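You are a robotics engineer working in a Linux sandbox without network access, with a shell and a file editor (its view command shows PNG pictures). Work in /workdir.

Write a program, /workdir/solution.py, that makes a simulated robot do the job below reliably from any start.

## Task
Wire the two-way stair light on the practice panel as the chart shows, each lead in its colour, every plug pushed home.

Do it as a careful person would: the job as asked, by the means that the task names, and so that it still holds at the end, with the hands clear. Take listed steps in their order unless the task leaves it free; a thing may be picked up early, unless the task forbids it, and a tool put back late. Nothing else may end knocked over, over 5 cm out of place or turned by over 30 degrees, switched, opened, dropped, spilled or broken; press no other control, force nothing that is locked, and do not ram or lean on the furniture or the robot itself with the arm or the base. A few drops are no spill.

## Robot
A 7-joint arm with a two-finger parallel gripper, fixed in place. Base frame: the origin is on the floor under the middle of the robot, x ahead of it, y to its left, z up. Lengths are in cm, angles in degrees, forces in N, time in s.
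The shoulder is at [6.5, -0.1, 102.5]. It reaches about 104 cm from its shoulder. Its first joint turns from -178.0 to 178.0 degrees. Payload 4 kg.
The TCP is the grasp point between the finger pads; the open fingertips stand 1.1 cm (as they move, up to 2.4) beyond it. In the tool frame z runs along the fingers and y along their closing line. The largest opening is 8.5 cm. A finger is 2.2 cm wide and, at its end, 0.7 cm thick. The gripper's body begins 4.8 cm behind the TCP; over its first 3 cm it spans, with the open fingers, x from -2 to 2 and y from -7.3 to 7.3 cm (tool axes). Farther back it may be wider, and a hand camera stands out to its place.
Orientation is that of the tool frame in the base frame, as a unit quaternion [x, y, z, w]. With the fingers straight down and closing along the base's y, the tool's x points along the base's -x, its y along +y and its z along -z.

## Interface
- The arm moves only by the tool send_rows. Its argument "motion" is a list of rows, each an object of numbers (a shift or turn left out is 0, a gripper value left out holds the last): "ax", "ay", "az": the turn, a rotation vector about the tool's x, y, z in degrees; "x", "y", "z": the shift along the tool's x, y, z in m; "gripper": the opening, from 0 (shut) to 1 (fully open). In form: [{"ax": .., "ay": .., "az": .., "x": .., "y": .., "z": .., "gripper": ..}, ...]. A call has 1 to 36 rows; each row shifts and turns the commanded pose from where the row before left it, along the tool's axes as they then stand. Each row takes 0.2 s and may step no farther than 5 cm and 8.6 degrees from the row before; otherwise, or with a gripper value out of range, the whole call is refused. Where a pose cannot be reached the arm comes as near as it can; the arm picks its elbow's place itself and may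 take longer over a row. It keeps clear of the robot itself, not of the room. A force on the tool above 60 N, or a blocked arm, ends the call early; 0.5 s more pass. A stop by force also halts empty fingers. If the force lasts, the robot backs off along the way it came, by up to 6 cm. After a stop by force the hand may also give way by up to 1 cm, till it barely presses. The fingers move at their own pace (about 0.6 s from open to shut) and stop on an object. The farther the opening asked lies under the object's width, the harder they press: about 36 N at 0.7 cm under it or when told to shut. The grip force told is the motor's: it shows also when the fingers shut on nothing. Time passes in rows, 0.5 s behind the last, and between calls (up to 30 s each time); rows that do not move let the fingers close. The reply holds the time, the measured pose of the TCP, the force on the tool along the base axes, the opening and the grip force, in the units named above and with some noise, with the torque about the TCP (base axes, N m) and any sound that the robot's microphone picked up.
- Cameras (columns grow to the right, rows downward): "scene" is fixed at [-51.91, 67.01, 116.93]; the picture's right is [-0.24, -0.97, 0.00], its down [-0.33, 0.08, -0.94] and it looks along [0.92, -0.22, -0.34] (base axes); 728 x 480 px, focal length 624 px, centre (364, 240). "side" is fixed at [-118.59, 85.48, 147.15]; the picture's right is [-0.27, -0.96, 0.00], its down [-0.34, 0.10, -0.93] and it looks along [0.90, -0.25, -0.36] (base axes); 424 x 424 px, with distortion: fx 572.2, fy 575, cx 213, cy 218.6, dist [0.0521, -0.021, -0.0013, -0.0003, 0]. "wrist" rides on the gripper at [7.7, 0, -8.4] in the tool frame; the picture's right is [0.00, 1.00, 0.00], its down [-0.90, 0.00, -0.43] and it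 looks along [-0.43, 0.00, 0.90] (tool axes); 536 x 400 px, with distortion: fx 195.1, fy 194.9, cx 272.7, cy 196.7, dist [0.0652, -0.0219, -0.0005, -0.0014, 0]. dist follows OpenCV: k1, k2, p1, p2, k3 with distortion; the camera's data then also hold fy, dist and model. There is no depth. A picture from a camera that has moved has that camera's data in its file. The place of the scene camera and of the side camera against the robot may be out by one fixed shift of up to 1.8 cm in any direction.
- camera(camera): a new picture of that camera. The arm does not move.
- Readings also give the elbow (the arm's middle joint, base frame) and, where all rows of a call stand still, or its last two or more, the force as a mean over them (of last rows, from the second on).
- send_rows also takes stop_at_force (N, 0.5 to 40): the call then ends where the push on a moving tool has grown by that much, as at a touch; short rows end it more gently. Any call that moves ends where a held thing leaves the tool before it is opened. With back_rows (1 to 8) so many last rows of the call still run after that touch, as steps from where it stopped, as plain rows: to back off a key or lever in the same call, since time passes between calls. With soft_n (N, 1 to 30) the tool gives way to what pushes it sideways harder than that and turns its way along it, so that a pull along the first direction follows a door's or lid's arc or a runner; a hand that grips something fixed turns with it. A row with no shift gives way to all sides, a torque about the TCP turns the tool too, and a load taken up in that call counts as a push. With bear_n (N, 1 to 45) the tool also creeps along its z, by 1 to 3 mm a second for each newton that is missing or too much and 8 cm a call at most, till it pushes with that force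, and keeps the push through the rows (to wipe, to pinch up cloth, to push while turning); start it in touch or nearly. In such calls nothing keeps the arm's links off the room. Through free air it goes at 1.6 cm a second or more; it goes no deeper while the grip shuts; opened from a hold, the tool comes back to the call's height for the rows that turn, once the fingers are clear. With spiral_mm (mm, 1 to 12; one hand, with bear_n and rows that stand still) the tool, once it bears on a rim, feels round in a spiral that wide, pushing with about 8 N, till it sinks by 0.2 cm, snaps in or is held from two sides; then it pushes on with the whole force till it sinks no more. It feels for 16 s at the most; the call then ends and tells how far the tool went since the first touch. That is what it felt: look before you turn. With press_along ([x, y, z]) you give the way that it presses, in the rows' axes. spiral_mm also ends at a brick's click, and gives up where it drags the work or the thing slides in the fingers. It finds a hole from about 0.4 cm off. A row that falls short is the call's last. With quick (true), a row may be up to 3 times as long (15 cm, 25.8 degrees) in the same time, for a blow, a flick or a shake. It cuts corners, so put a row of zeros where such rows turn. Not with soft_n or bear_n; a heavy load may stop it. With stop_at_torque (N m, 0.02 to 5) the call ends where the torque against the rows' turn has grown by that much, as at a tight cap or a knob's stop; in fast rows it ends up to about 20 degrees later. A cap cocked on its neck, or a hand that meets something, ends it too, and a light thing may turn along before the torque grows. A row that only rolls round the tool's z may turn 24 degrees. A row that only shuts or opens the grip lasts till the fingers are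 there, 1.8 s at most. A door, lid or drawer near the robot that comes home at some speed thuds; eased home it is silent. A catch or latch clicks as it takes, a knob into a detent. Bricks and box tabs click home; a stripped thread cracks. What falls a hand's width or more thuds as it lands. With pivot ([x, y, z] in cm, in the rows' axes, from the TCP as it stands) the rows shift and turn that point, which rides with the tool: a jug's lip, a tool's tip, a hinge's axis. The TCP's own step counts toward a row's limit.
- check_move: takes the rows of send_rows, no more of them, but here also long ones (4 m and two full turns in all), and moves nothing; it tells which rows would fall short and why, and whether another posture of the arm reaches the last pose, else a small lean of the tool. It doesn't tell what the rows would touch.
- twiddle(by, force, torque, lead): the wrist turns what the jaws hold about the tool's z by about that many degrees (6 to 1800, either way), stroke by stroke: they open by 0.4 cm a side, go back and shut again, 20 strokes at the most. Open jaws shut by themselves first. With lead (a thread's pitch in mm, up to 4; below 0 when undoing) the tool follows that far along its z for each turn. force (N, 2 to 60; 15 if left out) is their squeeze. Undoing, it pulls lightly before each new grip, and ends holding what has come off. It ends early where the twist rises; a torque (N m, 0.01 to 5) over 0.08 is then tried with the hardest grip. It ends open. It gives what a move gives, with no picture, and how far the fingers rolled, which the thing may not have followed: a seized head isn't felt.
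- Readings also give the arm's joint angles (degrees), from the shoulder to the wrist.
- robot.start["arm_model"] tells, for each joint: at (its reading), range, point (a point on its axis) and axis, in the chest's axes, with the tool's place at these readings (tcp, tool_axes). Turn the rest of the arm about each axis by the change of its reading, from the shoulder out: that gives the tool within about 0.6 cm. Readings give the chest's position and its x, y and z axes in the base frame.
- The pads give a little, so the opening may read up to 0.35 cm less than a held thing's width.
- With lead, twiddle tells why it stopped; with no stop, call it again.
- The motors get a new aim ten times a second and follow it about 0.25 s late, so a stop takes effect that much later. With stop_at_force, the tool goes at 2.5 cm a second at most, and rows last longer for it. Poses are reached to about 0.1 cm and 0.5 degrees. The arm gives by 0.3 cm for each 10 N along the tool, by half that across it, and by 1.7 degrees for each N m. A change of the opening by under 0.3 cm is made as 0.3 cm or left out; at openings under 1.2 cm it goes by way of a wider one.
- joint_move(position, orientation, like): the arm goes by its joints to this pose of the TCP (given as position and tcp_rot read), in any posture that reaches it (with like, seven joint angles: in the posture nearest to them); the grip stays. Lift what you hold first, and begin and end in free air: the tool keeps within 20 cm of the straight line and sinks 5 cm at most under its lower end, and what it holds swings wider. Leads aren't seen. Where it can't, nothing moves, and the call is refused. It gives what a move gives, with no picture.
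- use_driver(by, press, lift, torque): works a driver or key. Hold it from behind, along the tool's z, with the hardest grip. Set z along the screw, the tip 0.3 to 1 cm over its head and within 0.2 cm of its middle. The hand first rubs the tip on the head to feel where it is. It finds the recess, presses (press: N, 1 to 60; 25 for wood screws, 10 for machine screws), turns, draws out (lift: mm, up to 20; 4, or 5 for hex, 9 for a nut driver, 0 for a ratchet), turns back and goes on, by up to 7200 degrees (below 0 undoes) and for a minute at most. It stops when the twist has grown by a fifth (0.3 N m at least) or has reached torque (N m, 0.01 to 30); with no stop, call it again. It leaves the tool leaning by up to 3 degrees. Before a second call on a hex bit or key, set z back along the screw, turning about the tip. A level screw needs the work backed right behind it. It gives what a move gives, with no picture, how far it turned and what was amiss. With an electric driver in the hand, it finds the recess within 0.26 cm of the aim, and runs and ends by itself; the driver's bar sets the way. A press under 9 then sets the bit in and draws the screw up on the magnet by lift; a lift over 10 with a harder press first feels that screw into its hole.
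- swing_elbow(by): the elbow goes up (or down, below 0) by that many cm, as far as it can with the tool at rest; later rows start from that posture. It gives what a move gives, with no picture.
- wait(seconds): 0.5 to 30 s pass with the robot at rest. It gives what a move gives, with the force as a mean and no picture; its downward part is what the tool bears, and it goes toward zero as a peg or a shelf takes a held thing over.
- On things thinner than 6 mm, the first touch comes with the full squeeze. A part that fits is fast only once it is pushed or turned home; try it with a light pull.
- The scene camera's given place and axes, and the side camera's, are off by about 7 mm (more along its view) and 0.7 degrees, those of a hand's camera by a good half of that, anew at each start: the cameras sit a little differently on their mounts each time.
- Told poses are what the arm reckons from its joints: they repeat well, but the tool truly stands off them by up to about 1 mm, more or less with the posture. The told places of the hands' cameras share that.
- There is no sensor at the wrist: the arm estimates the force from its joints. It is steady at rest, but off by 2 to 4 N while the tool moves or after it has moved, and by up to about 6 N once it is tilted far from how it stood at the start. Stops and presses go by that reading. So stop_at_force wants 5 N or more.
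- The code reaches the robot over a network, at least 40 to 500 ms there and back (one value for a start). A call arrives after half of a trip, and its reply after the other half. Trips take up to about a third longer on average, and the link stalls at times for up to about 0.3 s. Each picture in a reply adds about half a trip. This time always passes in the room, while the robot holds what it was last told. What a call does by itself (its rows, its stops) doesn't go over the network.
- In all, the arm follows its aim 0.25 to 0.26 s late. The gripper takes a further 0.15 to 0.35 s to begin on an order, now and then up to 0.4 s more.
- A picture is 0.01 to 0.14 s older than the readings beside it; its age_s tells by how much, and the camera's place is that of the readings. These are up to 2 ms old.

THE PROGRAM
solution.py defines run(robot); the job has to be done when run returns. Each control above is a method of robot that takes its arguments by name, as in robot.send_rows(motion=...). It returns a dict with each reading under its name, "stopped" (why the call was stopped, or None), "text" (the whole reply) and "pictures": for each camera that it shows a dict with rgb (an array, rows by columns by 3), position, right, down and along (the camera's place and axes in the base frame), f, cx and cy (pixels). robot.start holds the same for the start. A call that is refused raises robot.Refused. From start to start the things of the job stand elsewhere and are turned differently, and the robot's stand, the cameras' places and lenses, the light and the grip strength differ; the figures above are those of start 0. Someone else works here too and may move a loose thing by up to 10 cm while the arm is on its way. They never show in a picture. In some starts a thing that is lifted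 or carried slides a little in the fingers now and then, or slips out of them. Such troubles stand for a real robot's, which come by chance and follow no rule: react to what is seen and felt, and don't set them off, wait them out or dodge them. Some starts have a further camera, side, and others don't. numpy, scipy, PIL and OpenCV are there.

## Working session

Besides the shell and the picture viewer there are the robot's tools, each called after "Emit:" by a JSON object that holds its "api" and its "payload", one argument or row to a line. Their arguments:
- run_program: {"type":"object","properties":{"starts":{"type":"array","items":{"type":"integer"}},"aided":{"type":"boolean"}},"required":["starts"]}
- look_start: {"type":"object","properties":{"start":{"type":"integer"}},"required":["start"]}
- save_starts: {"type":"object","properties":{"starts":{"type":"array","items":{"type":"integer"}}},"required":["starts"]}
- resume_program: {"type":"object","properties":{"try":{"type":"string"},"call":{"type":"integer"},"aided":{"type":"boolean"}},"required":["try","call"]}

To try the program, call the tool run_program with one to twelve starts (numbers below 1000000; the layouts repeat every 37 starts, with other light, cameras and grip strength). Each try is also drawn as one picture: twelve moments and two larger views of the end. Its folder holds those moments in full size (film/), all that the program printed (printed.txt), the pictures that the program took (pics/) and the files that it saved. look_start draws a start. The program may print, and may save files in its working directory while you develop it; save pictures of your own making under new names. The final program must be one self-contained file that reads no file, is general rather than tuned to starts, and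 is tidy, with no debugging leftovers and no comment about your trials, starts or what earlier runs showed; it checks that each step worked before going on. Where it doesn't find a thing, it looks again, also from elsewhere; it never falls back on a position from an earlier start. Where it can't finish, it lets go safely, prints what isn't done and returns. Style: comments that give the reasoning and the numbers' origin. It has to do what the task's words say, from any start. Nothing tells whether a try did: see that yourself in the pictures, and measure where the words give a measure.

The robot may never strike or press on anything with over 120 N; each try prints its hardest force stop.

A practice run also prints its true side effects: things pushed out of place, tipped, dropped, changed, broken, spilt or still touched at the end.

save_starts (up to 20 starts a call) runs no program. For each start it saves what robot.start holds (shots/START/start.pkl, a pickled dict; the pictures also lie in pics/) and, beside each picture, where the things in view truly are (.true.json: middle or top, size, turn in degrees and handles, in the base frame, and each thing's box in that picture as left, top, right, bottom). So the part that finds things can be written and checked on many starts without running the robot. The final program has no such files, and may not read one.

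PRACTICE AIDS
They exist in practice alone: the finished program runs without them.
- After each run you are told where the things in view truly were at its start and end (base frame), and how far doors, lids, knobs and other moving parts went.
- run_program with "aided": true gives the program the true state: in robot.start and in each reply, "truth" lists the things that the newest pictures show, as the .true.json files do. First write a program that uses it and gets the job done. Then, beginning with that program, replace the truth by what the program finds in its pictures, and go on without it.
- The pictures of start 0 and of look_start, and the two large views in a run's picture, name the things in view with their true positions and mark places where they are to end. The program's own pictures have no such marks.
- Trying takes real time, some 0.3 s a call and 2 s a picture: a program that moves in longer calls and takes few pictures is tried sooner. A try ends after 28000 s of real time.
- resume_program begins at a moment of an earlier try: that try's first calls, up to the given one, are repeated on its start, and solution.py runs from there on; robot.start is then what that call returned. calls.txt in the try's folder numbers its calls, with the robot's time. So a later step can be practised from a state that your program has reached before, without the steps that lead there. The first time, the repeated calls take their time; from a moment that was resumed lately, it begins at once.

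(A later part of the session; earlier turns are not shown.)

```bash
cd /workdir/dev; cat src/10_head.py src/50_plan.py
```

```text
"""Wire the two-way stair light on the practice panel.

Lengths are in cm, angles in degrees. Once the panel is found, everything is reckoned in the
panel's frame: origin in socket 1 of switch A, x to the right, y to the back, z up.
"""
import itertools
from collections import namedtuple

import cv2
import numpy as np
from scipy.optimize import least_squares
from scipy.sparse.csgraph import dijkstra
from scipy.spatial import cKDTree
from scipy.spatial.transform import Rotation

UP = np.array([0.0, 0.0, 1.0])

# ---------------------------------------------------------------- the equipment
# All sizes were measured in calibrated pictures of the hand camera.
# Sockets: (column, row, colour); columns are 7.4 apart, rows 4.2.
SOCKETS = {
    "supply L": (0, 0, "red"), "fuse IN": (1, 0, "red"), "switch A C": (2, 0, "red"),
    "switch B C": (3, 0, "red"), "lamp L": (4, 0, "red"),
    "supply N": (0, 1, "black"), "fuse OUT": (1, 1, "red"), "switch A 1": (2, 1, "yellow"),
    "switch B 1": (3, 1, "yellow"), "lamp N": (4, 1, "black"),
    "supply E": (0, 2, "green"), "switch A 2": (2, 2, "yellow"),
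    "switch B 2": (3, 2, "yellow"), "lamp E": (4, 2, "green"),
}
STEPS = np.array([(column - 2, 1 - row, 0) for column, row, _ in SOCKETS.values()], float)
GRID = STEPS * [7.4, 4.2, 0]
GRID_COLOURS = np.array([colour for _, _, colour in SOCKETS.values()])
PLACE = dict(zip(SOCKETS, GRID))
COLOURS = ("red", "yellow", "green", "black")
DISC = 1.05                                   # radius of a socket's coloured disc
TABLE = -4.0                                  # the panel is 4 high
PANEL = np.array([[-19.3, -6.95, TABLE], [17.4, 12.8, 0.0]])
# The panel is screwed to the middle of a bench 120 wide, with a wall at its right end.
BENCH_FRONT, WALL = -21.0, 60.0
# Fuse, two toggles and lamp, as spheres (x, y, z, radius).
FITTINGS = np.array([
    [-9.6, 8.4, 0.3, 1.5], [-7.2, 8.4, 0.3, 1.5], [-1.0, 8.1, 1.0, 1.3], [6.4, 8.1, 1.0, 1.3],
    [13.8, 8.2, -0.6, 2.2], [13.8, 8.2, 2.0, 1.3], [13.8, 8.2, 3.8, 1.5]])
# The chart is an A3 sheet that leans back; its drawing repeats the socket grid a little larger.
CHART_SIZE, CHART_LEAN = (42.2, 30.1), 30.5
CHART_DOTS = STEPS[:, :2] * [8.02, 4.68] + [1.0, 10.8]

# A plug along its axis, from its middle: pin tip, front and rear of the body, end of the sleeve.
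TIP, FRONT, REAR, SLEEVE = 2.8, 1.2, -1.8, -2.8
BODY_R = 0.71                                 # the body is a hexagon, 1.3 across its flats
LYING = 0.67                                  # height of a lying plug's axis

OPEN = 2.8        # working opening: 0.7 of room beside a plug, and clear of its twin 4 away
FINGER_END, FINGER_HALF = 2.4, 1.1            # nearly shut fingers, from the robot's data


def unit(v):
    return v / np.linalg.norm(v, axis=-1, keepdims=True)


def level(heading):
    """The horizontal direction with this heading."""
    return np.array([np.cos(np.radians(heading)), np.sin(np.radians(heading)), 0.0])


def heading_of(v):
    return np.degrees(np.arctan2(v[1], v[0]))


def wrap(angle):
    return (angle + 180) % 360 - 180


def turn(axes, angles):
    return Rotation.from_euler(axes, angles, degrees=True).as_matrix()


def angle_between(a, b):
    return np.degrees(np.arccos(np.clip(np.sum(a * b, -1), -1, 1)))


def hand_boxes(opening):
    """The hand as boxes (low and high corner) in the tool frame, from its outline in pictures."""
    h = opening / 2
    paired = [(1.1, h, h + 0.7, 1.4, FINGER_END), (1.1, h, h + 1.35, -1.8, 1.4),
              (1.4, h, h + 3.1, -3.3, -1.8), (1.95, h - 0.2, h + 4.0, -5.0, -3.3)]
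    boxes = [[(-x, y0, z0), (x, y1, z1)] for x, a, b, z0, z1 in paired
             for y0, y1 in ((a, b), (-b, -a))]
    boxes += [[(-1.95, -6.5, -8.6), (1.95, 6.5, -5.0)],        # knuckles
              [(-1.4, -4.3, -10.5), (1.4, 4.3, -8.6)],         # palm
              [(-5.5, -1.7, -12.4), (-3.0, 1.7, -8.5)],        # connector
              [(-3.8, -3.8, -24.0), (3.8, 3.8, -10.4)],        # motor and flange
              [(3.7, -1.3, -13.0), (9.9, 1.3, -8.5)],          # hand camera
              [(3.5, -4.8, -17.0), (7.9, 4.8, -14.0)],         # the arm's own camera
              [(-5.5, -5.5, -35.5), (5.5, 5.5, -24.0)]]        # wrist
    return np.array(boxes)


def box_corners(boxes):
    pick = np.array(list(itertools.product((0, 1), repeat=3)))
    return boxes[:, pick, np.arange(3)]


def box_distance(points, low, high):
    """Signed distance of points from a box."""
    beyond = np.maximum(low - points, points - high)
    outside = np.maximum(beyond, 0)
    return np.sqrt(np.sum(outside * outside, -1)) + np.minimum(beyond.max(-1), 0)


# ---------------------------------------------------------------- planning
Grasp = namedtuple("Grasp", "cost plug normal angle depth mirrored skew")
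# The waypoints are tool poses with the plug held; a towed plug is held by its cord.
Plan = namedtuple("Plan", "grasp socket waypoints landing towed", defaults=[None, None])
STAND_OFF = 6.5       # from here the hand camera sees the whole plug above the fingers
HELD = 1.3            # the opening on a plug
SHORT, LONG = 24.0, 42.0                                # the cords' lengths
# Room for the cords' arches over the panel, which the empty hand goes round.
ARCHES = np.array([[-21.0, -10.0, TABLE], [19.0, 12.0, 15.0]])


def cord_length(colour):
    return LONG if colour in ("black", "green") else SHORT


def seated_plug(socket):
    return Plug(SOCKETS[socket][2], PLACE[socket] + FRONT * UP, -UP, 1.0)


def standing_plug(socket):
    """A plug that rests on the socket's catch, 0.45 short of home."""
    return seated_plug(socket)._replace(p=seated_plug(socket).p + 0.45 * UP)


def socket_of(plug):
    """The socket that the plug's pin stands in, if any."""
    gaps = np.linalg.norm(plug.p - GRID - (FRONT + 0.4) * UP, axis=1)
    return list(SOCKETS)[gaps.argmin()] if gaps.min() < 1.3 and plug.axis[2] < -0.9 else None


def landing_spot(socket, landing):
    """Where to set the other plug down: before the socket, but well off the panel's corners."""
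    return np.array([np.clip(PLACE[socket][0], -10, 9), landing, 0])


def stacked(poses):
    return Pose(np.array([pose.p for pose in poses]), np.array([pose.R for pose in poses]))


def grasp_pose(grasp):
    """The tool pose that takes a plug, coming from -normal at `angle` to the pin's direction.

    The fingers' far corner reaches `depth` past the plug's axis. The middle of their end sits
    0.25 behind the plug's middle, which keeps them 0.4 over the panel when it is home; 0.75 for
    a plug in a socket, which may stand higher than it seems. With a skew, the closing fingers
    swing the plug round by so much.
    """
    sine, cosine = np.sin(np.radians(grasp.angle)), np.cos(np.radians(grasp.angle))
    axis = grasp.plug.axis
    normal = unit(grasp.normal - axis * (grasp.normal @ axis))
    middle = grasp.plug.p - (0.75 if socket_of(grasp.plug) else 0.25) * axis
    skew = np.radians(grasp.skew)
    axis = axis * np.cos(skew) + np.cross(normal, axis) * np.sin(skew)
    z = cosine * axis + sine * normal
    x = (cosine * normal - sine * axis) * (-1 if grasp.mirrored else 1)
    end = middle + (grasp.depth - FINGER_HALF * abs(cosine)) * normal
    return Pose(end - FINGER_END * z, np.c_[x, np.cross(z, x), z])


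def opening_for(skew):
    """A plug that lies askew between the fingers takes 1 cm more room at 30 degrees."""
    return OPEN + abs(skew) / 30


def in_hand(plug, pose):
    """The plug in the tool frame, once the fingers have centred it."""
    flat = np.array([1.0, 0.0, 1.0])
    return plug._replace(p=(plug.p - pose.p) @ pose.R * flat, axis=unit(plug.axis @ pose.R * flat))


def tip_of(plug):
    return plug.p + TIP * plug.axis


def holding(held, tip, R):
    """The tool pose, turned as R, that has the held plug's tip at `tip`."""
    return Pose(tip - R @ tip_of(held), R)


def backed_off(pose, distance=STAND_OFF):
    return Pose(pose.p - distance * pose.R[:, 2], pose.R)


def hand_corners(poses, opening=OPEN):
    corners = box_corners(hand_boxes(opening))
    return poses.p[:, None, None] + np.einsum("nij,bkj->nbki", poses.R, corners)


def surroundings_distance(chart, points):
    """Distance from the chart and the wall, less what their places may be off by."""
    return np.minimum(chart_distance(chart, points) - 1.5, WALL - 4 - points[..., 0])


def box_gaps(poses, boxes, points):
    """Signed distances (box, pose, point) of points from boxes that ride on the tool."""
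    local = np.einsum("nji,nkj->nki", poses.R, points - poses.p[:, None]).astype(np.float32)
    return np.array([box_distance(local, *box.astype(np.float32)) for box in boxes])


def gaps_from(plug, points):
    """Distances of points from a plug's axis, from its pin to the cord's first stretch."""
    line = along_plug(plug, np.arange(-4.5, 3, 0.5))
    return np.linalg.norm(points[:, None] - line, axis=-1).min(1)


class Room:
    """What the hand must not touch, and the cords and loose plugs that it had better not."""

    def __init__(self, chart, seated, clutter):
        self.chart, self.clutter = chart, clutter         # clutter: x, y, z, weight, colour
        (x0, y0, _), (x1, y1, _) = PANEL
        rim = [(x, y, 0, 0) for x in np.linspace(x0, x1, 62) for y in (y0, y1)]
        rim += [(x, y, 0, 0) for x in (x0, x1) for y in np.linspace(y0, y1, 34)]
        rim += [(*chart.p + chart.R @ [side * CHART_SIZE[0] / 2, up, 0], 1.0)
                for side in (-1, 1) for up in np.linspace(0, CHART_SIZE[1], 16)]
        plugs = [(*PLACE[socket] + z * UP, radius) for socket in seated
                 for z, radius in ((0.7, 0.95), (1.6, 0.95), (2.5, 0.95), (3.6, 0.6))]
        self.things = np.concatenate([FITTINGS + [0, 0, 0, 0.5], np.reshape(plugs, (-1, 4))])
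        self.spheres = np.concatenate([rim, self.things])

    def clearance(self, poses, opening):
        """Room left round the hand; the fingertips may go near, its bulk has to stay off."""
        boxes = hand_boxes(opening)
        spare = np.interp(-boxes[:, 1, 2], [-2.4, -1.4, 3.3, 24], [0, 0.1, 0.4, 1.5])
        corners = hand_corners(poses, opening)
        gaps = np.minimum(solid_distance(corners), surroundings_distance(self.chart, corners))
        others = (box_gaps(poses, boxes, self.spheres[:, :3]) - self.spheres[:, 3]).min(2).T
        return (np.minimum(gaps.min(2), others) - spare).min(1)

    def plug_clearance(self, poses, held):
        """Room left round the plug in the fingers."""
        line = along_plug(held, [-2, -0.5, 1, 2.2])
        points = poses.p[:, None] + np.einsum("nij,kj->nki", poses.R, line)
        gaps = np.minimum(sphere_distance(points, self.things), solid_distance(points))
        return gaps.min(1) - BODY_R

    def entanglement(self, plug):
        """A cost for other leads that touch a plug: they may be pinched and dragged off with it."""
        others = self.clutter[self.clutter[:, 4] != COLOURS.index(plug.colour)]
        return min(5 * others[gaps_from(plug, others[:, :3]) < 1.3, 3].sum(), 4)

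    def crowding(self, poses, opening, sweep, plug):
        """How much cord the hand meets on its last `sweep` cm; between the fingers it is worst."""
        clutter = self.clutter
        clutter = clutter[np.linalg.norm(clutter[:, None, :3] - poses.p[::8], axis=-1).min(1) < 16]
        clutter = clutter[gaps_from(plug, clutter[:, :3]) > 1.15]
        reach = opening / 2 + 0.7
        jaws = [(-FINGER_HALF, -reach, -3), (FINGER_HALF, reach, FINGER_END)]
        boxes = np.concatenate([[jaws], hand_boxes(opening)[2:-1]])
        boxes[:, 0, 2] -= sweep
        touch = np.clip(0.6 - box_gaps(poses, boxes, clutter[:, :3]) / 0.8, 0, 1)
        return np.maximum(3 * touch[0], touch.max(0)) @ clutter[:, 3]


class Planner:
    """Chooses how to take a plug and the way to carry it."""

    def __init__(self, arm, room, mishaps):
        self.arm, self.room, self.mishaps = arm, room, mishaps

    def strain(self, poses):
        """A cost for poses near the joints' ends, and for those where something went wrong."""
        margin = self.arm.margin(*poses)
        cost = np.where(margin > 3, np.maximum(14 - margin, 0) / 6, np.inf)
        for mishap in self.mishaps:
            turned = np.linalg.norm(poses.R - mishap.R, axis=(1, 2))       # 0.5 is 20 degrees
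            cost += 3 * np.exp(-(turned / 0.5) ** 2 - np.sum((poses.p - mishap.p) ** 2, 1) / 4)
        return cost

    def grasps(self, plug, angles, mirrored=(False,), skew=0):
        """The ways to take a plug, best first, each as deep as there is room for."""
        below = unit(-UP + plug.axis * plug.axis[2] + [0, 1e-4, 0])
        normals = [Rotation.from_rotvec(plug.axis * a, degrees=True).apply(below)
                   for a in np.arange(-180, 180, 12)]
        grasps = [Grasp(0, plug, normal, angle, 0.55, mirror, skew)
                  for normal in normals for angle in angles for mirror in mirrored]
        poses = stacked([grasp_pose(grasp) for grasp in grasps])
        cost = np.maximum(self.strain(poses), self.strain(
            Pose(poses.p - STAND_OFF * poses.R[:, :, 2], poses.R)))
        cost += self.room.entanglement(plug)
        cost[poses.R[:, 2, 2] > -0.1] = np.inf
        best = {}
        # A deeper hold resists turning better, but needs some room for errors of sight.
        for depth, room, penalty in ((0.5, 0.05, 0.9), (0.8, 0.25, 0.3), (1.1, 0.3, 0.0)):
            alive = np.nonzero(np.isfinite(cost))[0]
            if not len(alive):
                break
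            poses = stacked([grasp_pose(grasps[i]._replace(depth=depth)) for i in alive])
            clearance = self.room.clearance(poses, opening_for(skew))
            crowding = self.room.crowding(poses, opening_for(skew), STAND_OFF, plug)
            for i, gap, crowd in zip(alive, clearance, crowding):
                total = cost[i] + penalty + crowd + 2 * max(0.3 - gap, 0)
                if gap < room:
                    cost[i] = np.inf
                elif i not in best or total < best[i].cost:
                    best[i] = grasps[i]._replace(cost=total, depth=depth)
        return sorted(best.values(), key=lambda grasp: grasp.cost)

    def insertions(self, socket, grasp, headings):
        """What it costs to push a plug so held into the socket with each of these headings."""
        held = in_hand(grasp.plug, grasp_pose(grasp))
        tip = tip_of(seated_plug(socket))
        poses = stacked([holding(held, tip, orient([h, 0, grasp.angle])) for h in headings])
        cost = np.maximum(self.strain(poses), self.strain(Pose(poses.p + 4 * UP, poses.R)))
        cost += self.room.crowding(poses, OPEN, STAND_OFF, grasp.plug) / 3
        room = self.room.clearance(poses, OPEN)
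        behind = self.room.clearance(Pose(poses.p - 3 * poses.R[:, :, 2], poses.R), OPEN)
        cost += 10 * np.maximum(0.33 - room, 0)
        return np.where(np.minimum(room, behind) > 0.15, cost, np.inf)

    def carry_cost(self, grasp, waypoints, anchor):
        """The cost of a way from the grasp on; anchor is the lead's other end, if that is fixed."""
        start = grasp_pose(grasp)
        held = in_hand(grasp.plug, start)
        route = self.arm.route(waypoints, tip_of(held), 2.5, start)
        poses = stacked(route)
        strain = self.strain(poses).max()
        if np.isinf(strain) or self.room.clearance(poses, HELD).min() < 0.05:
            return np.inf
        if self.room.plug_clearance(poses, held)[1:-2].min(initial=1) < 0.1:
            return np.inf
        if anchor is not None:
            # The cord needs some 4 cm to turn out of the two sleeves.
            sleeves = poses.p + poses.R @ along_plug(held, SLEEVE)
            spans = np.linalg.norm(sleeves - along_plug(anchor, SLEEVE), axis=1)
            if spans.max() > max(cord_length(anchor.colour) - 4, spans[0] + 0.5):
                return np.inf
        crowding = self.room.crowding(poses, HELD, 0, grasp.plug).mean()
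        return strain + 0.02 * len(route) + crowding / 2

    def lifted(self, grasp):
        pose = grasp_pose(grasp)
        if socket_of(grasp.plug):
            return Pose(pose.p + 3.0 * UP, pose.R)
        return Pose(pose.p + 2.5 * UP - 1.0 * unit(pose.R[:, 2] * [1, 1, 0.5]), pose.R)

    def ways_to_socket(self, grasp, socket, heading, landing):
        """Ways to the socket through a gate before it. With a landing (its y), the lead's other
        plug is lifted clear of the other leads and set down there, in front of the panel."""
        lifted = self.lifted(grasp)
        held = in_hand(grasp.plug, grasp_pose(grasp))
        tip, place = lifted.p + lifted.R @ tip_of(held), PLACE[socket]
        final = orient([heading, 0, grasp.angle])
        hover = [holding(held, place + z * UP, final) for z in (2.0, 0.7)]
        upright = orient([angles_of(lifted.R)[0], 0, 0])
        if socket_of(grasp.plug) == socket and landing is None:
            yield [lifted, *hover]

        def at(point, z, R):
            return holding(held, np.r_[point[:2], z], R)

        for lean in (grasp.angle, grasp.angle - 25, 10):
            R = orient([heading, 0, lean])
            if landing is not None:
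                # The cord arches over, so the other plug hangs 7.5 ahead of the hand: 14 below
                # an upright plug's tip, 24 below a level one's.
                spot = landing_spot(socket, landing)
                gate = spot - 7.5 * level(heading)
                touch = TABLE + 14 + 10 * np.sin(np.radians(grasp.angle - lean))
                halfway = at((spot + place) / 2 - 2 * level(heading), 5,
                             orient([heading, 0, (lean + 2 * grasp.angle) / 3]))
                for first in (lifted.R, upright):
                    yield [lifted, at(tip, touch + 6.5, first), at(gate, touch + 3.5, R),
                           at(gate, touch - 3, R), halfway, *hover]
                continue
            for before, z in itertools.product((3.0, 8.0), (2.0, 6.0)):
                gate = at(place - before * level(heading), z, R)
                up = at(tip, max(z, tip[2]), lifted.R)
                yield [lifted, up, gate, *hover]
                if abs(tip[0] - place[0]) > 12:
                    # A far way may go round the front of the panel, past the finished leads.
                    front = at([(tip[0] + place[0]) / 2, -11.0], z + 2, orient([90, 0, 10]))
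                    yield [lifted, up, front, gate, *hover]

    def folding(self, plug, socket, headings, landing):
        """A cost for headings that would fold a short lead's cord under its first plug.

        The cord keeps curving to the side that it lay on. It swings clear of the socket if the
        hand heads straight there from the landing spot, or is turned to that same side.
        """
        swing = wrap(headings - heading_of(PLACE[socket] - landing_spot(socket, landing)))
        cord = self.room.clutter[self.room.clutter[:, 4] == COLOURS.index(plug.colour)]
        behind, left = np.array([-plug.axis, np.cross(plug.axis, UP)]) @ (cord[:, :3] - plug.p).T
        curl = cord[:, 3] @ (left * (abs(behind - 5.5) < 8.5) * (abs(left) < 7) * (cord[:, 2] < -2))
        against = abs(swing) if socket_of(plug) else -np.sign(curl) * swing
        return np.maximum(against - 15, 0) / 6

    def plans(self, plugs, sockets, anchor, landing):
        """Plans to put one of the plugs into one of the sockets, best first."""
        headings, options = np.arange(-20, 201, 10), []
        for plug in plugs:
            grasps = self.grasps(plug, (48, 56, 64, 72, 80))[:60 if socket_of(plug) else 24]
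            for socket, (angle, group) in itertools.product(sockets, [
                    (a, [g for g in grasps if g.angle == a]) for a in {g.angle for g in grasps}]):
                put = self.insertions(socket, max(group, key=lambda g: g.depth), headings)
                put += abs(headings - 90) / 70 + abs(angle - 64) / 20
                put += np.linalg.norm(PLACE[socket] - plug.p) / 15
                if landing is not None:
                    put += self.folding(plug, socket, headings, landing)
                    # From an outer socket the cord may pull the other plug round the corner.
                    put += 3 * (abs(PLACE[socket][0]) > 10)
                for grasp in group:
                    twist = wrap(headings - angles_of(grasp_pose(grasp).R)[0])
                    # A plug that is put in anew is turned, or its cord would fall as before.
                    costs = abs(twist - 70) / 15 if socket_of(plug) else abs(twist) / 90
                    costs += grasp.cost + put + 4 * max(0.85 - plug.quality, 0)
                    options += [(costs[i], grasp, socket, headings[i])
                                for i in np.argsort(costs)[:4] if np.isfinite(costs[i])]
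        options.sort(key=lambda option: option[0])
        for first in range(0, min(len(options), 48), 4):
            batch = []
            for cost, grasp, socket, heading in options[first:first + 4]:
                ways = list(self.ways_to_socket(grasp, socket, heading, landing))
                costs = [cost + self.carry_cost(grasp, way, anchor) for way in ways]
                best = np.argmin(costs)
                if np.isfinite(costs[best]):
                    priced = grasp._replace(cost=costs[best])
                    batch.append(Plan(priced, socket, ways[best], landing))
            yield from sorted(batch, key=lambda plan: plan.grasp.cost)

    def way_out(self, plan):
        """A route up to the socket from a place to leave a plug that will not go in, or None.

        Put back near the bench's edge, a lead swings its other plug over it and follows. So that
        plug stays where it has landed, and this one is left 9 cm beside it.
        """
        if plan.landing is None or plan.grasp.plug.p[1] > BENCH_FRONT + 13:
            return None
        held, hover = in_hand(plan.grasp.plug, grasp_pose(plan.grasp)), plan.waypoints[-2]
        x, options = landing_spot(plan.socket, plan.landing)[0], []
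        for side, lean in itertools.product((-9, 9), (plan.grasp.angle, 20)):
            R = orient([angles_of(hover.R)[0], 0, lean])
            over, down = (holding(held, np.r_[x + side, -11.5, z], R) for z in (3, TABLE + 0.5))
            cost = (self.carry_cost(plan.grasp, plan.waypoints[:-1] + [over, down], None)
                    + self.room.crowding(stacked([down]), OPEN, STAND_OFF, plan.grasp.plug)[0])
            options.append((cost, [down] + self.arm.route([over, hover], start=down)))
        cost, route = min(options, key=lambda option: option[0])
        return route if np.isfinite(cost) else None

    def free_places(self, plug, anchor, tilt, slack):
        """Places and headings on the table from which a plug is easy to take, with their costs.

        A tethered cord is left with `slack`, for its bends.
        """
        grid = np.mgrid[-38:39:2.0, -17:8:2.0, -180:180:15].reshape(3, -1).T
        headings = grid[:, 2:]
        axes = orient(headings * [1, 0, 0] + [0, 0, 90 - tilt])[:, :, 2]
        places = np.c_[grid[:, :2], np.full(len(grid), TABLE + max(LYING, 0.1 - TIP * axes[0, 2]))]
        line = places[:, None] + axes[:, None] * np.array([-7, -4.5, -2, 0, 2.5])[:, None]
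        way = np.linalg.norm(places - plug.p, axis=1)
        good = np.all(box_distance(line, *PANEL) > ([0, 0.6, 2.5, 4, 5] if tilt else 3), 1)
        good &= (line[:, :, 1].min(1) > BENCH_FRONT + 2.5) & (way > 2.5)
        if anchor is not None:
            span = np.linalg.norm(line[:, 1] - along_plug(anchor, SLEEVE), axis=1)
            good &= span < cord_length(plug.colour) - slack
        places, headings, line = places[good], headings[good], line[good]
        turning = abs(wrap(headings[:, 0] - heading_of(plug.axis))) * np.linalg.norm(plug.axis[:2])
        cost = way[good] / 12 + turning / 70
        # The cord may turn the plug a little when it is let go, and it lands a little off.
        for off in (-20, 20):
            R = orient(headings * [1, 0, 0] + [180 + off, 0, tilt - 24])
            cost += self.strain(Pose(places + 2 * unit(places - self.arm.shoulder) + 3 * UP, R))
        clutter = self.room.clutter
        clutter = clutter[np.linalg.norm(clutter[:, :3] - plug.p, axis=1) > 2.5]
        for k, weight in enumerate((0.05, 0.15, 0.6, 0.8, 0.3)):
            near = cKDTree(line[:, k]).sparse_distance_matrix(
                cKDTree(clutter[:, :3]), 2.8, output_type="coo_matrix")
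            np.add.at(cost, near.row, weight * clutter[near.col, 3] * (2.8 - near.data))
        best = np.argsort(cost)[:1000]
        return places[best], turn("Z", headings[best]), cost[best]

    def set_downs(self, grasp, pose, free, towed=None):
        """The best plans to end at free places; pose holds the plug at the origin, along x."""
        places, spins, costs = free
        ends = Pose(places + spins @ pose.p, spins @ pose.R)
        costs = costs + self.strain(ends) + grasp.cost + abs(grasp.angle - 90) / 40
        return [Plan(grasp._replace(cost=costs[i]), None, [Pose(ends.p[i], ends.R[i])],
                     towed=towed)
                for i in np.argsort(costs)[:20] if np.isfinite(costs[i])]

    def completed(self, plans, anchor):
        """Those of the plans, best first, that have a way from the grasp to their end."""
        for plan in sorted(plans, key=lambda plan: plan.grasp.cost)[:200]:
            lifted, down = self.lifted(plan.grasp), plan.waypoints[-1]
            if self.room.clearance(stacked([down]), OPEN)[0] < 0.1:
                continue
            for rise in (4.0, 9.0):
                over = Pose(down.p + rise * UP, down.R)
                up = Pose(np.r_[lifted.p[:2], max(lifted.p[2], over.p[2])], lifted.R)
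                if np.isfinite(self.carry_cost(plan.grasp, [lifted, up, over, down], anchor)):
                    yield plan._replace(waypoints=[lifted, up, over, down])
                    break

    def moves(self, plugs, anchor):
        """Plans, best first, to take a plug any way at all and lay it down more handily."""
        plans = []
        for plug in plugs:
            # On a short, tethered cord a plug does not lie flat: the cord holds its rear up.
            tilt = 30 if anchor is not None and cord_length(plug.colour) == SHORT else 0
            free = self.free_places(plug, anchor, tilt, 8)
            laid = plug._replace(p=0.25 * UP, axis=orient([0, 0, 90 - tilt])[:, 2])
            # Far out the hand has to lean outward, whichever way the plug lies: hence the skews.
            for skew in (0, -20, 20, -35, 35):
                for grasp in self.grasps(plug, range(60, 136, 15), (False, True), skew)[:6]:
                    grasp = grasp._replace(cost=grasp.cost + abs(skew) / 6, depth=0.5)
                    pose = grasp_pose(grasp._replace(plug=laid, normal=-UP, skew=0))
                    plans += self.set_downs(grasp, pose, free)
        yield from self.completed(plans, anchor)

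    def tows(self, plugs, anchor, sights, cord):
        """Plans, best first, to take a plug by its cord and draw it to a free place."""
        plans = []
        for plug in plugs:
            free = self.free_places(plug, anchor, 0, 5.5)
            unturn = turn("Z", -heading_of(plug.axis))
            for handle in handles(sights, plug, cord):
                for grasp in self.grasps(handle, (60, 90, 120), (False, True))[:4]:
                    # The nearer the plug, the better it follows.
                    grasp = grasp._replace(cost=grasp.cost + np.linalg.norm(handle.p - plug.p) / 2)
                    p, R = grasp_pose(grasp)
                    pose = Pose(unturn @ (p - plug.p) + 0.8 * UP, unturn @ R)
                    plans += self.set_downs(grasp, pose, free, plug)
        yield from self.completed(plans, anchor)
```

```bash
cd /workdir/dev; cat src/60_job.py src/20_arm.py; cat rec.py; cat resume.py
```

```text
# ---------------------------------------------------------------- getting about and looking
TABLE_AREAS = [np.array([x, y, TABLE]) for x, y in ((-34, -2), (0, -12), (32, -2))]
ELEVATIONS = (45, 57, 70, 85)                 # of the hand camera's looks


def log(*args):
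    pass


class Scout:
    """Moves the empty hand, looks, and keeps what is known of the bench."""

    def __init__(self, robot):
        self.robot, self.arm = robot, Arm(robot)
        self.mount, self.chart = np.zeros(6), None
        self.seated = []                                    # sockets whose plugs are home
        self.loose = {colour: [] for colour in COLOURS}     # loose plugs as last seen
        self.cords = {}                                     # each colour's cells in the last look
        self.clutter = np.zeros((0, 5))                     # lumps of all leads on the bench

    @property
    def room(self):
        return Room(self.chart, self.seated, self.clutter)

    def headroom(self, poses):
        corners = hand_corners(poses).reshape(len(poses.p), -1, 3)
        return np.minimum(np.minimum(box_distance(corners, *ARCHES), corners[..., 2] - 4),
                          surroundings_distance(self.chart, corners) - 2).min(1)

    def raised(self, pose, height=ARCHES[1, 2] + 1):
        lowest = hand_corners(stacked([pose]))[..., 2].min()
        return Pose(pose.p + max(height - lowest, 0) * UP, pose.R)

    def above(self, pose):
        """Poses over the arches, within reach, from which to come down on a pose."""
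        heading, _, lean = angles_of(pose.R)
        inward = unit((self.arm.shoulder - pose.p) * [1, 1, 0])
        eased = orient([heading, 0, np.clip(lean, 5, 25)])
        options = [self.raised(Pose(pose.p + shift * inward, R))
                   for shift in (0, 5, 10, 16, -6) for R in (pose.R, eased)]
        return [option for option in options if self.arm.margin(*option)[0] > 3][:2]

    def home(self, toward):
        """A pose high up at easy reach; joint_move may sink 5 cm from it and still be clear."""
        outward = heading_of(toward - self.arm.shoulder)
        place = np.r_[(self.arm.shoulder + 44 * level(outward))[:2], ARCHES[1, 2] + 9]
        return Pose(place, orient([outward, 0, 0]))

    def ways_to(self, goal):
        """Ways for the empty hand: straight if that is clear, else over everything."""
        arm, room = self.arm, self.room
        ways = [[goal]] if self.headroom(stacked(arm.route([goal]))).min() > 0 else []
        ends = list(itertools.product(self.above(arm.pose), self.above(goal)))
        ways += [[up, down, goal] for up, down in ends]
        ways += [[up, self.home((up.p + down.p) / 2), down, goal] for up, down in ends]
        for way in ways:
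            poses = stacked(arm.route(way, step=4.5))
            if (arm.margin(*poses)[1:].min(initial=9) > 0
                    and room.clearance(poses, OPEN)[1:].min(initial=9) > 0.1):
                yield way

    def travel(self, goal, onward=()):
        """Take the empty hand to goal, if from there it can also go on through `onward`."""
        arm, onward = self.arm, list(onward)
        if self.headroom(stacked([arm.pose]))[0] > 0:
            arm.lift_elbow()
        for afresh in (arm.wound_up, True):
            if afresh and not self.unwind(goal.p):
                return False
            for way in itertools.islice(self.ways_to(goal), 3):
                route = arm.route(way, step=4.5)
                if arm.can_follow(route + onward):
                    if arm.follow(route):
                        log("travel stopped", arm.reading["stopped"])
                        break
                    # The arm picks its posture as it goes, so the way on is checked once more.
                    if not onward or ((afresh or not arm.wound_up) and arm.can_follow(onward)):
                        return True
                    log("recheck failed", arm.wound_up)
                    break
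            if afresh or not self.above(goal):
                return False

    def unwind(self, toward):
        """Give the joints their full travel back, high over the table."""
        arm = self.arm
        for up in self.above(arm.pose)[:1]:
            arm.follow(arm.route([up]))
        arm.follow(arm.route([self.raised(arm.pose, ARCHES[1, 2] + 6)]))
        return arm.change_posture(self.home(toward))

    def picture(self):
        return Sight(self.robot.camera(camera="wrist")["pictures"]["wrist"])

    def placed(self, sight):
        return sight.place(self.mount, self.arm.origin, self.arm.axes).analyse(self.chart)

    def look_at(self, target, count=4, closest=25, turned=0, elevations=ELEVATIONS):
        """Pictures of a place from directions well apart, as near as the arm can get."""
        outward = heading_of(target - self.arm.shoulder)
        options = list(itertools.product(np.arange(-105, 106, 15) + outward + turned,
                                         elevations, closest + np.array([0, 4, 9, 15])))
        poses = stacked([self.arm.looking(target, *option) for option in options])
        eyes = poses.p + poses.R @ CAMERA
        directions = unit(eyes - target)
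        lines = target + 0.7 * UP + directions[:, None] * np.arange(2, 9)[:, None]
        usable = ((self.arm.margin(*poses) > 8) & (self.headroom(poses) > 0)
                  & (box_distance(lines, *PANEL).min(1) > 0))
        merit = np.array([-1.3 * distance - 0.06 * abs(heading - outward - turned)
                          for heading, _, distance in options])
        apart, sights = np.full(len(options), 50.0), []
        for _ in range(count + 4):
            if len(sights) == count or not usable.any():
                break
            way = np.linalg.norm(poses.p - self.arm.pose.p, axis=1)
            i = np.where(usable, merit + apart - 0.1 * way, -np.inf).argmax()
            usable &= angle_between(directions, directions[i]) > 12
            if self.travel(Pose(poses.p[i], poses.R[i])):
                sights.append(self.picture())
                apart = np.minimum(apart, angle_between(directions, directions[i]))
        return sights

    def take_in(self, sights, colours, centre, radius):
        """Bring the clutter, and the loose plugs of these colours, up to date round a place."""
        def within(points):
            return np.linalg.norm((points - centre)[:, :2], axis=1) < radius

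        def covered(points):
            return (np.sum([sight.shows(points) for sight in sights], 0) >= 2) & within(points)

        low, high = np.r_[centre[:2] - radius, TABLE + 0.4], np.r_[centre[:2] + radius, 19]
        clutter = [self.clutter[~covered(self.clutter[:, :3])]] if len(self.clutter) else []
        found = []
        for colour in COLOURS:
            cells, thickness, views = carve(sights, colour, low, high)
            keep = (within(cells) & (cells[:, 1] > BENCH_FRONT - 3)
                    & (chart_distance(self.chart, cells) > 1))
            cells, thickness, views = cells[keep], thickness[keep], views[keep]
            self.cords[colour] = cells[views >= 2]
            clutter.append(lumps(cells, thickness, views, colour))
            if colour in colours:
                fixed = [seated_plug(socket) for socket in self.seated] + found
                low_down = cells[:, 2] < 9
                plugs = find_plugs(sights, colour, cells[low_down], thickness[low_down], fixed)
                self.loose[colour] = plugs + [plug for plug in self.loose[colour]
                                              if not covered(plug.p[None])[0]]
                found += plugs
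        self.clutter = np.concatenate(clutter)
        return found

    def survey(self, colour, target, turned):
        sights = [self.placed(sight) for sight in self.look_at(target, turned=turned)]
        return sights, self.take_in(sights, [colour], target, 26) if len(sights) > 1 else []

    def sight_panel(self):
        """The panel's rough place, from the first pictures or else by looking round."""
        views = [View(picture) for picture in self.robot.start["pictures"].values()]
        matches = [match_panel(view) for view in views]
        for heading in (0, 45, -45, 90, -90):
            if max(match.score for match in matches) >= FOUND:
                break
            # No farther out and no lower than the hand stands at the start.
            place = SHOULDER + 40 * level(heading) + 10 * UP
            self.arm.change_posture(Pose(place, orient([heading, 0, 25])))
            views.append(self.picture())
            matches.append(match_panel(views[-1]))
        best = max(matches, key=lambda match: match.score)
        if best.score < FOUND:
            raise Trouble("the panel is not to be seen")
        for view, match in zip(views, matches):
            match = match if match.score >= FOUND else best
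            view.place(np.zeros(6), match.origin, turn("Z", match.heading))
        self.arm.set_frame(best.origin, best.heading)
        self.chart = find_chart(views)
        return best

    def map_bench(self):
        """Find the panel, measure it from close by, and find the leads round it."""
        rough = self.sight_panel()
        self.arm.grip(OPEN)
        self.unwind(np.zeros(3))
        sights = []
        for turned in (0, 7, -5):
            sights += self.look_at(np.array([-1.0, -2.0, 0.0]), 4, 30, turned)
            for area in TABLE_AREAS[::2]:
                sights += self.look_at(area, 3, 32, turned)
            fit = calibrate(sights, rough.origin, rough.heading)
            if fit is not None:
                break
        else:
            raise Trouble("the hand camera's views of the sockets do not agree")
        self.mount, origin, heading = fit
        self.arm.set_frame(origin, heading)
        sights = [sight.place(self.mount, origin, self.arm.axes) for sight in sights[-10:]]
        self.chart = find_chart(sights)
        self.take_in([self.placed(sight) for sight in sights], COLOURS, np.zeros(3), 58)

    def inspect(self, place=np.zeros(3), elevations=ELEVATIONS):
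        """Look the panel over, and strike off the sockets that have lost their plugs."""
        sights = list(map(self.placed, self.look_at(place + 2 * UP, 5, 27, 0, elevations)))
        if len(sights) < 2:
            raise Trouble("the panel cannot be looked over")
        self.take_in(sights, [], place, 26)
        self.seated = [socket for socket in self.seated if not missing(sights, seated_plug(socket))]
        log("inspected", len(self.seated))
        return sights


# ---------------------------------------------------------------- the arm
Pose = namedtuple("Pose", "p R")
DOWN = np.diag([1.0, -1.0, -1.0])             # fingers down, camera toward heading 0
CAMERA = np.array([7.7, 0.0, -8.4])           # in the tool frame
# Shoulder, link lengths and joint ranges, from the robot's arm model.
SHOULDER = np.array([6.0, 0.0, 102.5])
UPPER_ARM, FOREARM, HAND = 42.1, 31.45, 30.95
LIMITS = np.array([175.0, 126.0, 175.0, 145.0, 175.0, 117.0, 175.0])


class Trouble(Exception):
    """A step did not come out as planned."""


def orient(angles):
    """Tool axes from heading (of the camera's side), roll, and lean (toward the camera's side)."""
    return turn("ZXY", np.asarray(angles, float) * [1, 1, -1]) @ DOWN


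def angles_of(R):
    return Rotation.from_matrix(R @ DOWN).as_euler("ZXY", degrees=True) * [1, 1, -1]


def postures(p, R):
    """Best joint angles for tool poses (base frame) and their margin to the joints' ends.

    The joints' small offsets are left out, which costs a degree or two; the robot's own
    check_move has the last word.
    """
    swing = np.radians(np.arange(-60, 61, 15))[:, None, None]
    reach = p - HAND * R[..., 2] - SHOULDER
    length = np.linalg.norm(reach, axis=-1, keepdims=True)
    along = reach / length
    over = unit(UP - along * along[:, 2:] + 1e-9)
    near = (UPPER_ARM ** 2 - FOREARM ** 2 + length ** 2) / (2 * length)
    out = np.sqrt(np.maximum(UPPER_ARM ** 2 - near ** 2, 1e-4))
    elbow = near * along + out * (np.cos(swing) * over + np.sin(swing) * np.cross(along, over))
    upper, fore = unit(elbow), unit(reach - elbow)
    hinge = unit(np.cross(upper, fore))
    q1 = np.arctan2(upper[..., 1], upper[..., 0])
    side = np.stack([-np.sin(q1), np.cos(q1), 0 * q1], -1)

    def about(a, b, axis):
        return np.arctan2(np.sum(np.cross(a, b) * axis, -1), np.sum(a * b, -1))

    options = []
    for flip in (1, -1):
        wrist = flip * unit(np.cross(fore, R[..., 2]) + 1e-9)
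        options.append(np.degrees(np.stack([
            q1, np.arccos(upper[..., 2]), -about(side, hinge, upper), about(upper, fore, hinge),
            -about(hinge, wrist, fore), about(fore, R[..., 2], wrist),
            -about(wrist, -R[..., 1], R[..., 2])], -1)))
    q = np.concatenate(options)
    margin = np.minimum((LIMITS - abs(q)).min(-1), q[..., 3] - 10)
    margin = np.where(np.tile(elbow[..., 2], (2, 1)) > -2, margin, -90)
    comfort = np.minimum(margin, 20) - 3 * abs(np.tile(swing[:, 0], (2, 1))) - 0.02 * abs(q[..., 4])
    best = comfort.argmax(0), np.arange(len(p))
    return q[best], margin[best]


def nearest(poses, pose):
    """The index of the pose that is most like this one."""
    return int(np.argmin([np.linalg.norm(other.p - pose.p) + np.linalg.norm(other.R - pose.R)
                          for other in poses]))


class Arm:
    """Moves the tool in the work frame. Every move is reckoned from the pose last measured."""

    def __init__(self, robot):
        self.robot = robot
        self.origin, self.axes = np.zeros(3), np.eye(3)
        self.reading = robot.start
        self.heard = ""
        self.reset_heading()

    def set_frame(self, origin, heading):
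        self.origin, self.axes = origin, turn("Z", heading)
        self.reset_heading()

    def to_base(self, p, R):
        return self.origin + p @ self.axes.T, self.axes @ R

    @property
    def pose(self):
        R = Rotation.from_quat(self.reading["tcp_rot"]).as_matrix()
        return Pose((self.reading["position"] - self.origin) @ self.axes, self.axes.T @ R)

    @property
    def force(self):
        return self.reading["contact_force"] @ self.axes

    @property
    def opening(self):
        return self.reading["grip_width"]

    @property
    def shoulder(self):
        return (SHOULDER - self.origin) @ self.axes

    def reset_heading(self):
        self.heading = self.unwound(angles_of(self.pose.R)[0], self.pose.p)

    def unwound(self, heading, p):
        """The last joint's two ends meet where the camera faces the robot: count from opposite."""
        outward = heading_of(p - self.shoulder)
        return outward + wrap(heading - outward)

    def margin(self, p, R):
        """How far (degrees) the joints stay from their ends at these poses."""
        return postures(*self.to_base(np.reshape(p, (-1, 3)), np.reshape(R, (-1, 3, 3))))[1]

    def route(self, waypoints, pivot=np.zeros(3), step=3.5, start=None):
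        """Poses, a row apart, that take the tool's point `pivot` straight through waypoints."""
        here = self.pose if start is None else start
        a = angles_of(here.R)
        a[0] = (self.heading + wrap(a[0] - self.heading) if start is None
                else self.unwound(a[0], here.p))
        at, poses = here.p + here.R @ pivot, []
        for p, R in waypoints:
            b, to = angles_of(R), p + R @ pivot
            small_turn = a[0] + wrap(b[0] - a[0])
            b[0] = small_turn if abs(small_turn - a[0]) < 20 else self.unwound(b[0], p)
            turning = np.hypot(abs(b[0] - a[0]) + abs(b[1] - a[1]), b[2] - a[2])
            swept = np.linalg.norm(to - at) + np.radians(turning) * np.linalg.norm(pivot)
            n = int(np.ceil(max(swept / step, turning / 7.5, 1e-6)))
            share = np.arange(1, n + 1)[:, None] / n
            poses += [Pose(q - S @ pivot, S)
                      for q, S in zip(at + share * (to - at), orient(a + share * (b - a)))]
            a, at = b, to
        return poses

    def rows(self, poses):
        rows = []
        for a, b in zip([self.pose] + poses, poses):
            shift = a.R.T @ (b.p - a.p) / 100
            spin = Rotation.from_matrix(a.R.T @ b.R).as_rotvec(degrees=True)
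            rows.append(dict(zip(("x", "y", "z", "ax", "ay", "az"), map(float, (*shift, *spin)))))
        return rows

    def can_follow(self, poses):
        stride = -(-len(poses) // 35)
        rows = self.rows(poses[stride - 1:-1:stride] + poses[-1:])
        try:
            return "would fall short" not in self.robot.check_move(motion=rows)
        except self.robot.Refused:
            return False

    def note(self, reply):
        self.reading = reply
        self.heard += "".join(line for line in reply["text"].splitlines() if "heard" in line)

    def follow(self, poses, **options):
        """Run through poses; tell why the robot stopped early, if it did."""
        for first in range(0, len(poses), 36):
            part = poses[first:first + 36]
            self.note(self.robot.send_rows(motion=self.rows(part), **options))
            last = nearest(part, self.pose)
            for pose in part[:last] + [self.pose]:
                self.heading += wrap(angles_of(pose.R)[0] - self.heading)
            if self.reading["stopped"]:
                return self.reading["stopped"]
            if np.linalg.norm(self.pose.p - part[-1].p) > 0.8:
                return "it fell short"
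        return None

    def move(self, waypoints, pivot=np.zeros(3), step=3.5):
        stopped = self.follow(self.route(waypoints, pivot, step))
        if stopped:
            raise Trouble("the arm was stopped: " + stopped)

    def shifted(self, shift):
        return Pose(self.pose.p + shift, self.pose.R)

    def lean(self, shift):
        """Shift the arm's aim slowly; against something firm that changes only the force."""
        self.follow(self.route([self.shifted(shift)], step=0.2))

    def grip(self, opening):
        self.note(self.robot.send_rows(motion=[{"gripper": opening / 8.5}]))

    def bear(self, force, rows, **options):
        """Keep pressing straight down through the rows."""
        self.note(self.robot.send_rows(motion=rows, bear_n=force, **options,
                                       press_along=(-UP @ self.pose.R).tolist()))

    def lift_elbow(self):
        """Left to itself the elbow droops sideways, toward the room and the joints' ends."""
        p, R = self.to_base(*self.pose)
        reach = p - HAND * R[:, 2] - SHOULDER
        arm = self.reading["elbow"] - SHOULDER
        along = unit(reach) * (arm @ unit(reach))
        highest = along[2] + np.linalg.norm(arm - along) * np.linalg.norm(unit(reach)[:2])
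        if highest - arm[2] > 5:
            self.note(self.robot.swing_elbow(by=float(min(highest - arm[2] - 1, 25))))

    @property
    def wound_up(self):
        joints = self.reading["joint angles"]
        return joints[1] < 0 or abs(joints[2]) > 110 or abs(joints[4]) > 150

    def change_posture(self, pose):
        """Go by the joints to a pose in free air, into the posture with most room to move on."""
        p, R = self.to_base(*pose)
        like = postures(p[None], R[None])[0][0]
        try:
            self.note(self.robot.joint_move(
                position=p.tolist(), orientation=Rotation.from_matrix(R).as_quat().tolist(),
                like=like.tolist()))
        except self.robot.Refused:
            return False
        self.reset_heading()
        return not self.reading["stopped"]

    def looking(self, target, heading, elevation, distance):
        """The pose whose camera sees target a little above the fingers in its picture."""
        R = orient([heading, 0, 100 - elevation])
        back = UP * np.sin(np.radians(elevation)) - level(heading) * np.cos(np.radians(elevation))
        return Pose(target + distance * back - R @ CAMERA, R)




# ================= development harness =================
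import pickle, time, traceback
np.set_printoptions(precision=2, suppress=True, linewidth=200)
OUT=open('out.txt','w'); T0=time.time()
def P(*a): print(*a,file=OUT,flush=True)
class Rec:
    def __init__(s,robot):
        s._r=robot; s.start=robot.start; s.Refused=robot.Refused; s.n=0; s.f=open('rec.pkl','wb'); s.dump('start',{},robot.start); s.truth=robot.start.get('truth')
    def dump(s,name,kw,rep):
        r=dict(rep)
        if r.get('pictures'): r['pictures']={c:{**p,'rgb':cv2.imencode('.png',p['rgb'])[1]} for c,p in r['pictures'].items()}
        pickle.dump((name,kw,r),s.f); s.f.flush()
    def __getattr__(s,name):
        def call(**kw):
            s.n+=1
            try: rep=getattr(s._r,name)(**kw)
            except s.Refused as e:
                P('  #%d'%s.n,name,'REFUSED',e); s.dump(name,kw,{'refused':str(e)}); raise
            s.dump(name,kw,rep); s.truth=rep.get('truth',s.truth)
            if 'position' in rep:
                extra=[l for l in rep['text'].splitlines() if 'heard' in l or 'since the' in l]
                P('  #%d'%s.n,name[:5],len(kw.get('motion',[])),{k:v for k,v in kw.items() if k in('bear_n','stop_at_force')} or '','t',rep['t'],'p',rep['position'],'F',rep['contact_force'],'w',rep['grip_width'],'q',[round(v) for v in rep['joint angles']],*extra,(rep['stopped'] or '')[:90])
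            elif name=='check_move': P('  #%d'%s.n,'check',rep['text'][:200])
            else: P('  #%d'%s.n,name,kw,'real %.0f'%(time.time()-T0))
            return rep
        return call
def fmt(x):
    if isinstance(x,Plug): return '%s%s%s q%.2f'%(x.colour[0],x.p.round(1),x.axis,x.quality)
    if isinstance(x,Plan):
        g=x.grasp; return 'c%.1f %s a%d d%.1f m%d pick%s -> %s %s %s n%d'%(g.cost,fmt(g.plug),g.angle,g.depth,g.mirrored+abs(g.skew),angles_of(grasp_pose(g).R).round(),x.socket,x.waypoints[-1].p.round(1),angles_of(x.waypoints[-1].R).round(),len(x.waypoints))
    if isinstance(x,list): return '['+' | '.join(fmt(y) for y in x)+']'
    if isinstance(x,float): return '%.2f'%x
    return str(x)
REC=[None]
HELD_PLUG=[None]
def log(*a):
    if a[0]=='held': HELD_PLUG[0]=a[1]; return
    P('@%d %.0fs'%(REC[0].n if REC[0] else 0,time.time()-T0),*[fmt(x) for x in a])
_take_in=Scout.take_in
def take_in(self,sights,colours,centre,radius):
    if REC[0]:
        pickle.dump(dict(views=[dict(rgb=cv2.imencode('.png',v.rgb)[1],focal=v.focal,centre=v.centre,dist=v.dist,told=tuple(v.told),p=v.p,R=v.R) for v in sights],colours=colours,centre=centre,radius=radius,seated=self.seated,chart=tuple(self.chart),origin=self.arm.origin,axes=self.arm.axes,mount=self.mount,clutter=self.clutter,loose={c:[tuple(p) for p in l] for c,l in self.loose.items()},reading={k:v for k,v in self.arm.reading.items() if k not in('pictures',)}),open('look%03d.pkl'%REC[0].n,'wb'))
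    r=_take_in(self,sights,colours,centre,radius)
    if radius>50: log('all',r)
    return r
Scout.take_in=take_in
_run=run
def run(robot):
    REC[0]=Rec(robot)
    try: _run(REC[0])
    except Exception: P(traceback.format_exc()); print('CRASH')
def run(robot):
    REC[0]=rb=Rec(robot); job=Job(rb); arm=job.arm
    job.map_bench()
    job.leads=job.leads[2:5]
    job.inspect=lambda *a:[]
    job.gauge=lambda lead:None
    _insert=job.insert; done=set()
    def insert(held,socket):
        lead=next(l for l in job.leads if socket in l.sockets)
        if job.anchor(lead) is None and lead.sockets not in done:
            done.add(lead.sockets); log('FORCED FAIL'); raise Trouble('forced')
        return _insert(held,socket)
    job.insert=insert
    _wo=Planner.way_out
    def way_out(self,plan):
        r=_wo(self,plan); log('way_out',plan.grasp.plug.p,None if r is None else r[0].p); return r
    Planner.way_out=way_out
    try: job.wire()
    except Exception: P(traceback.format_exc()); print('CRASH')
    print(job.seated)
```

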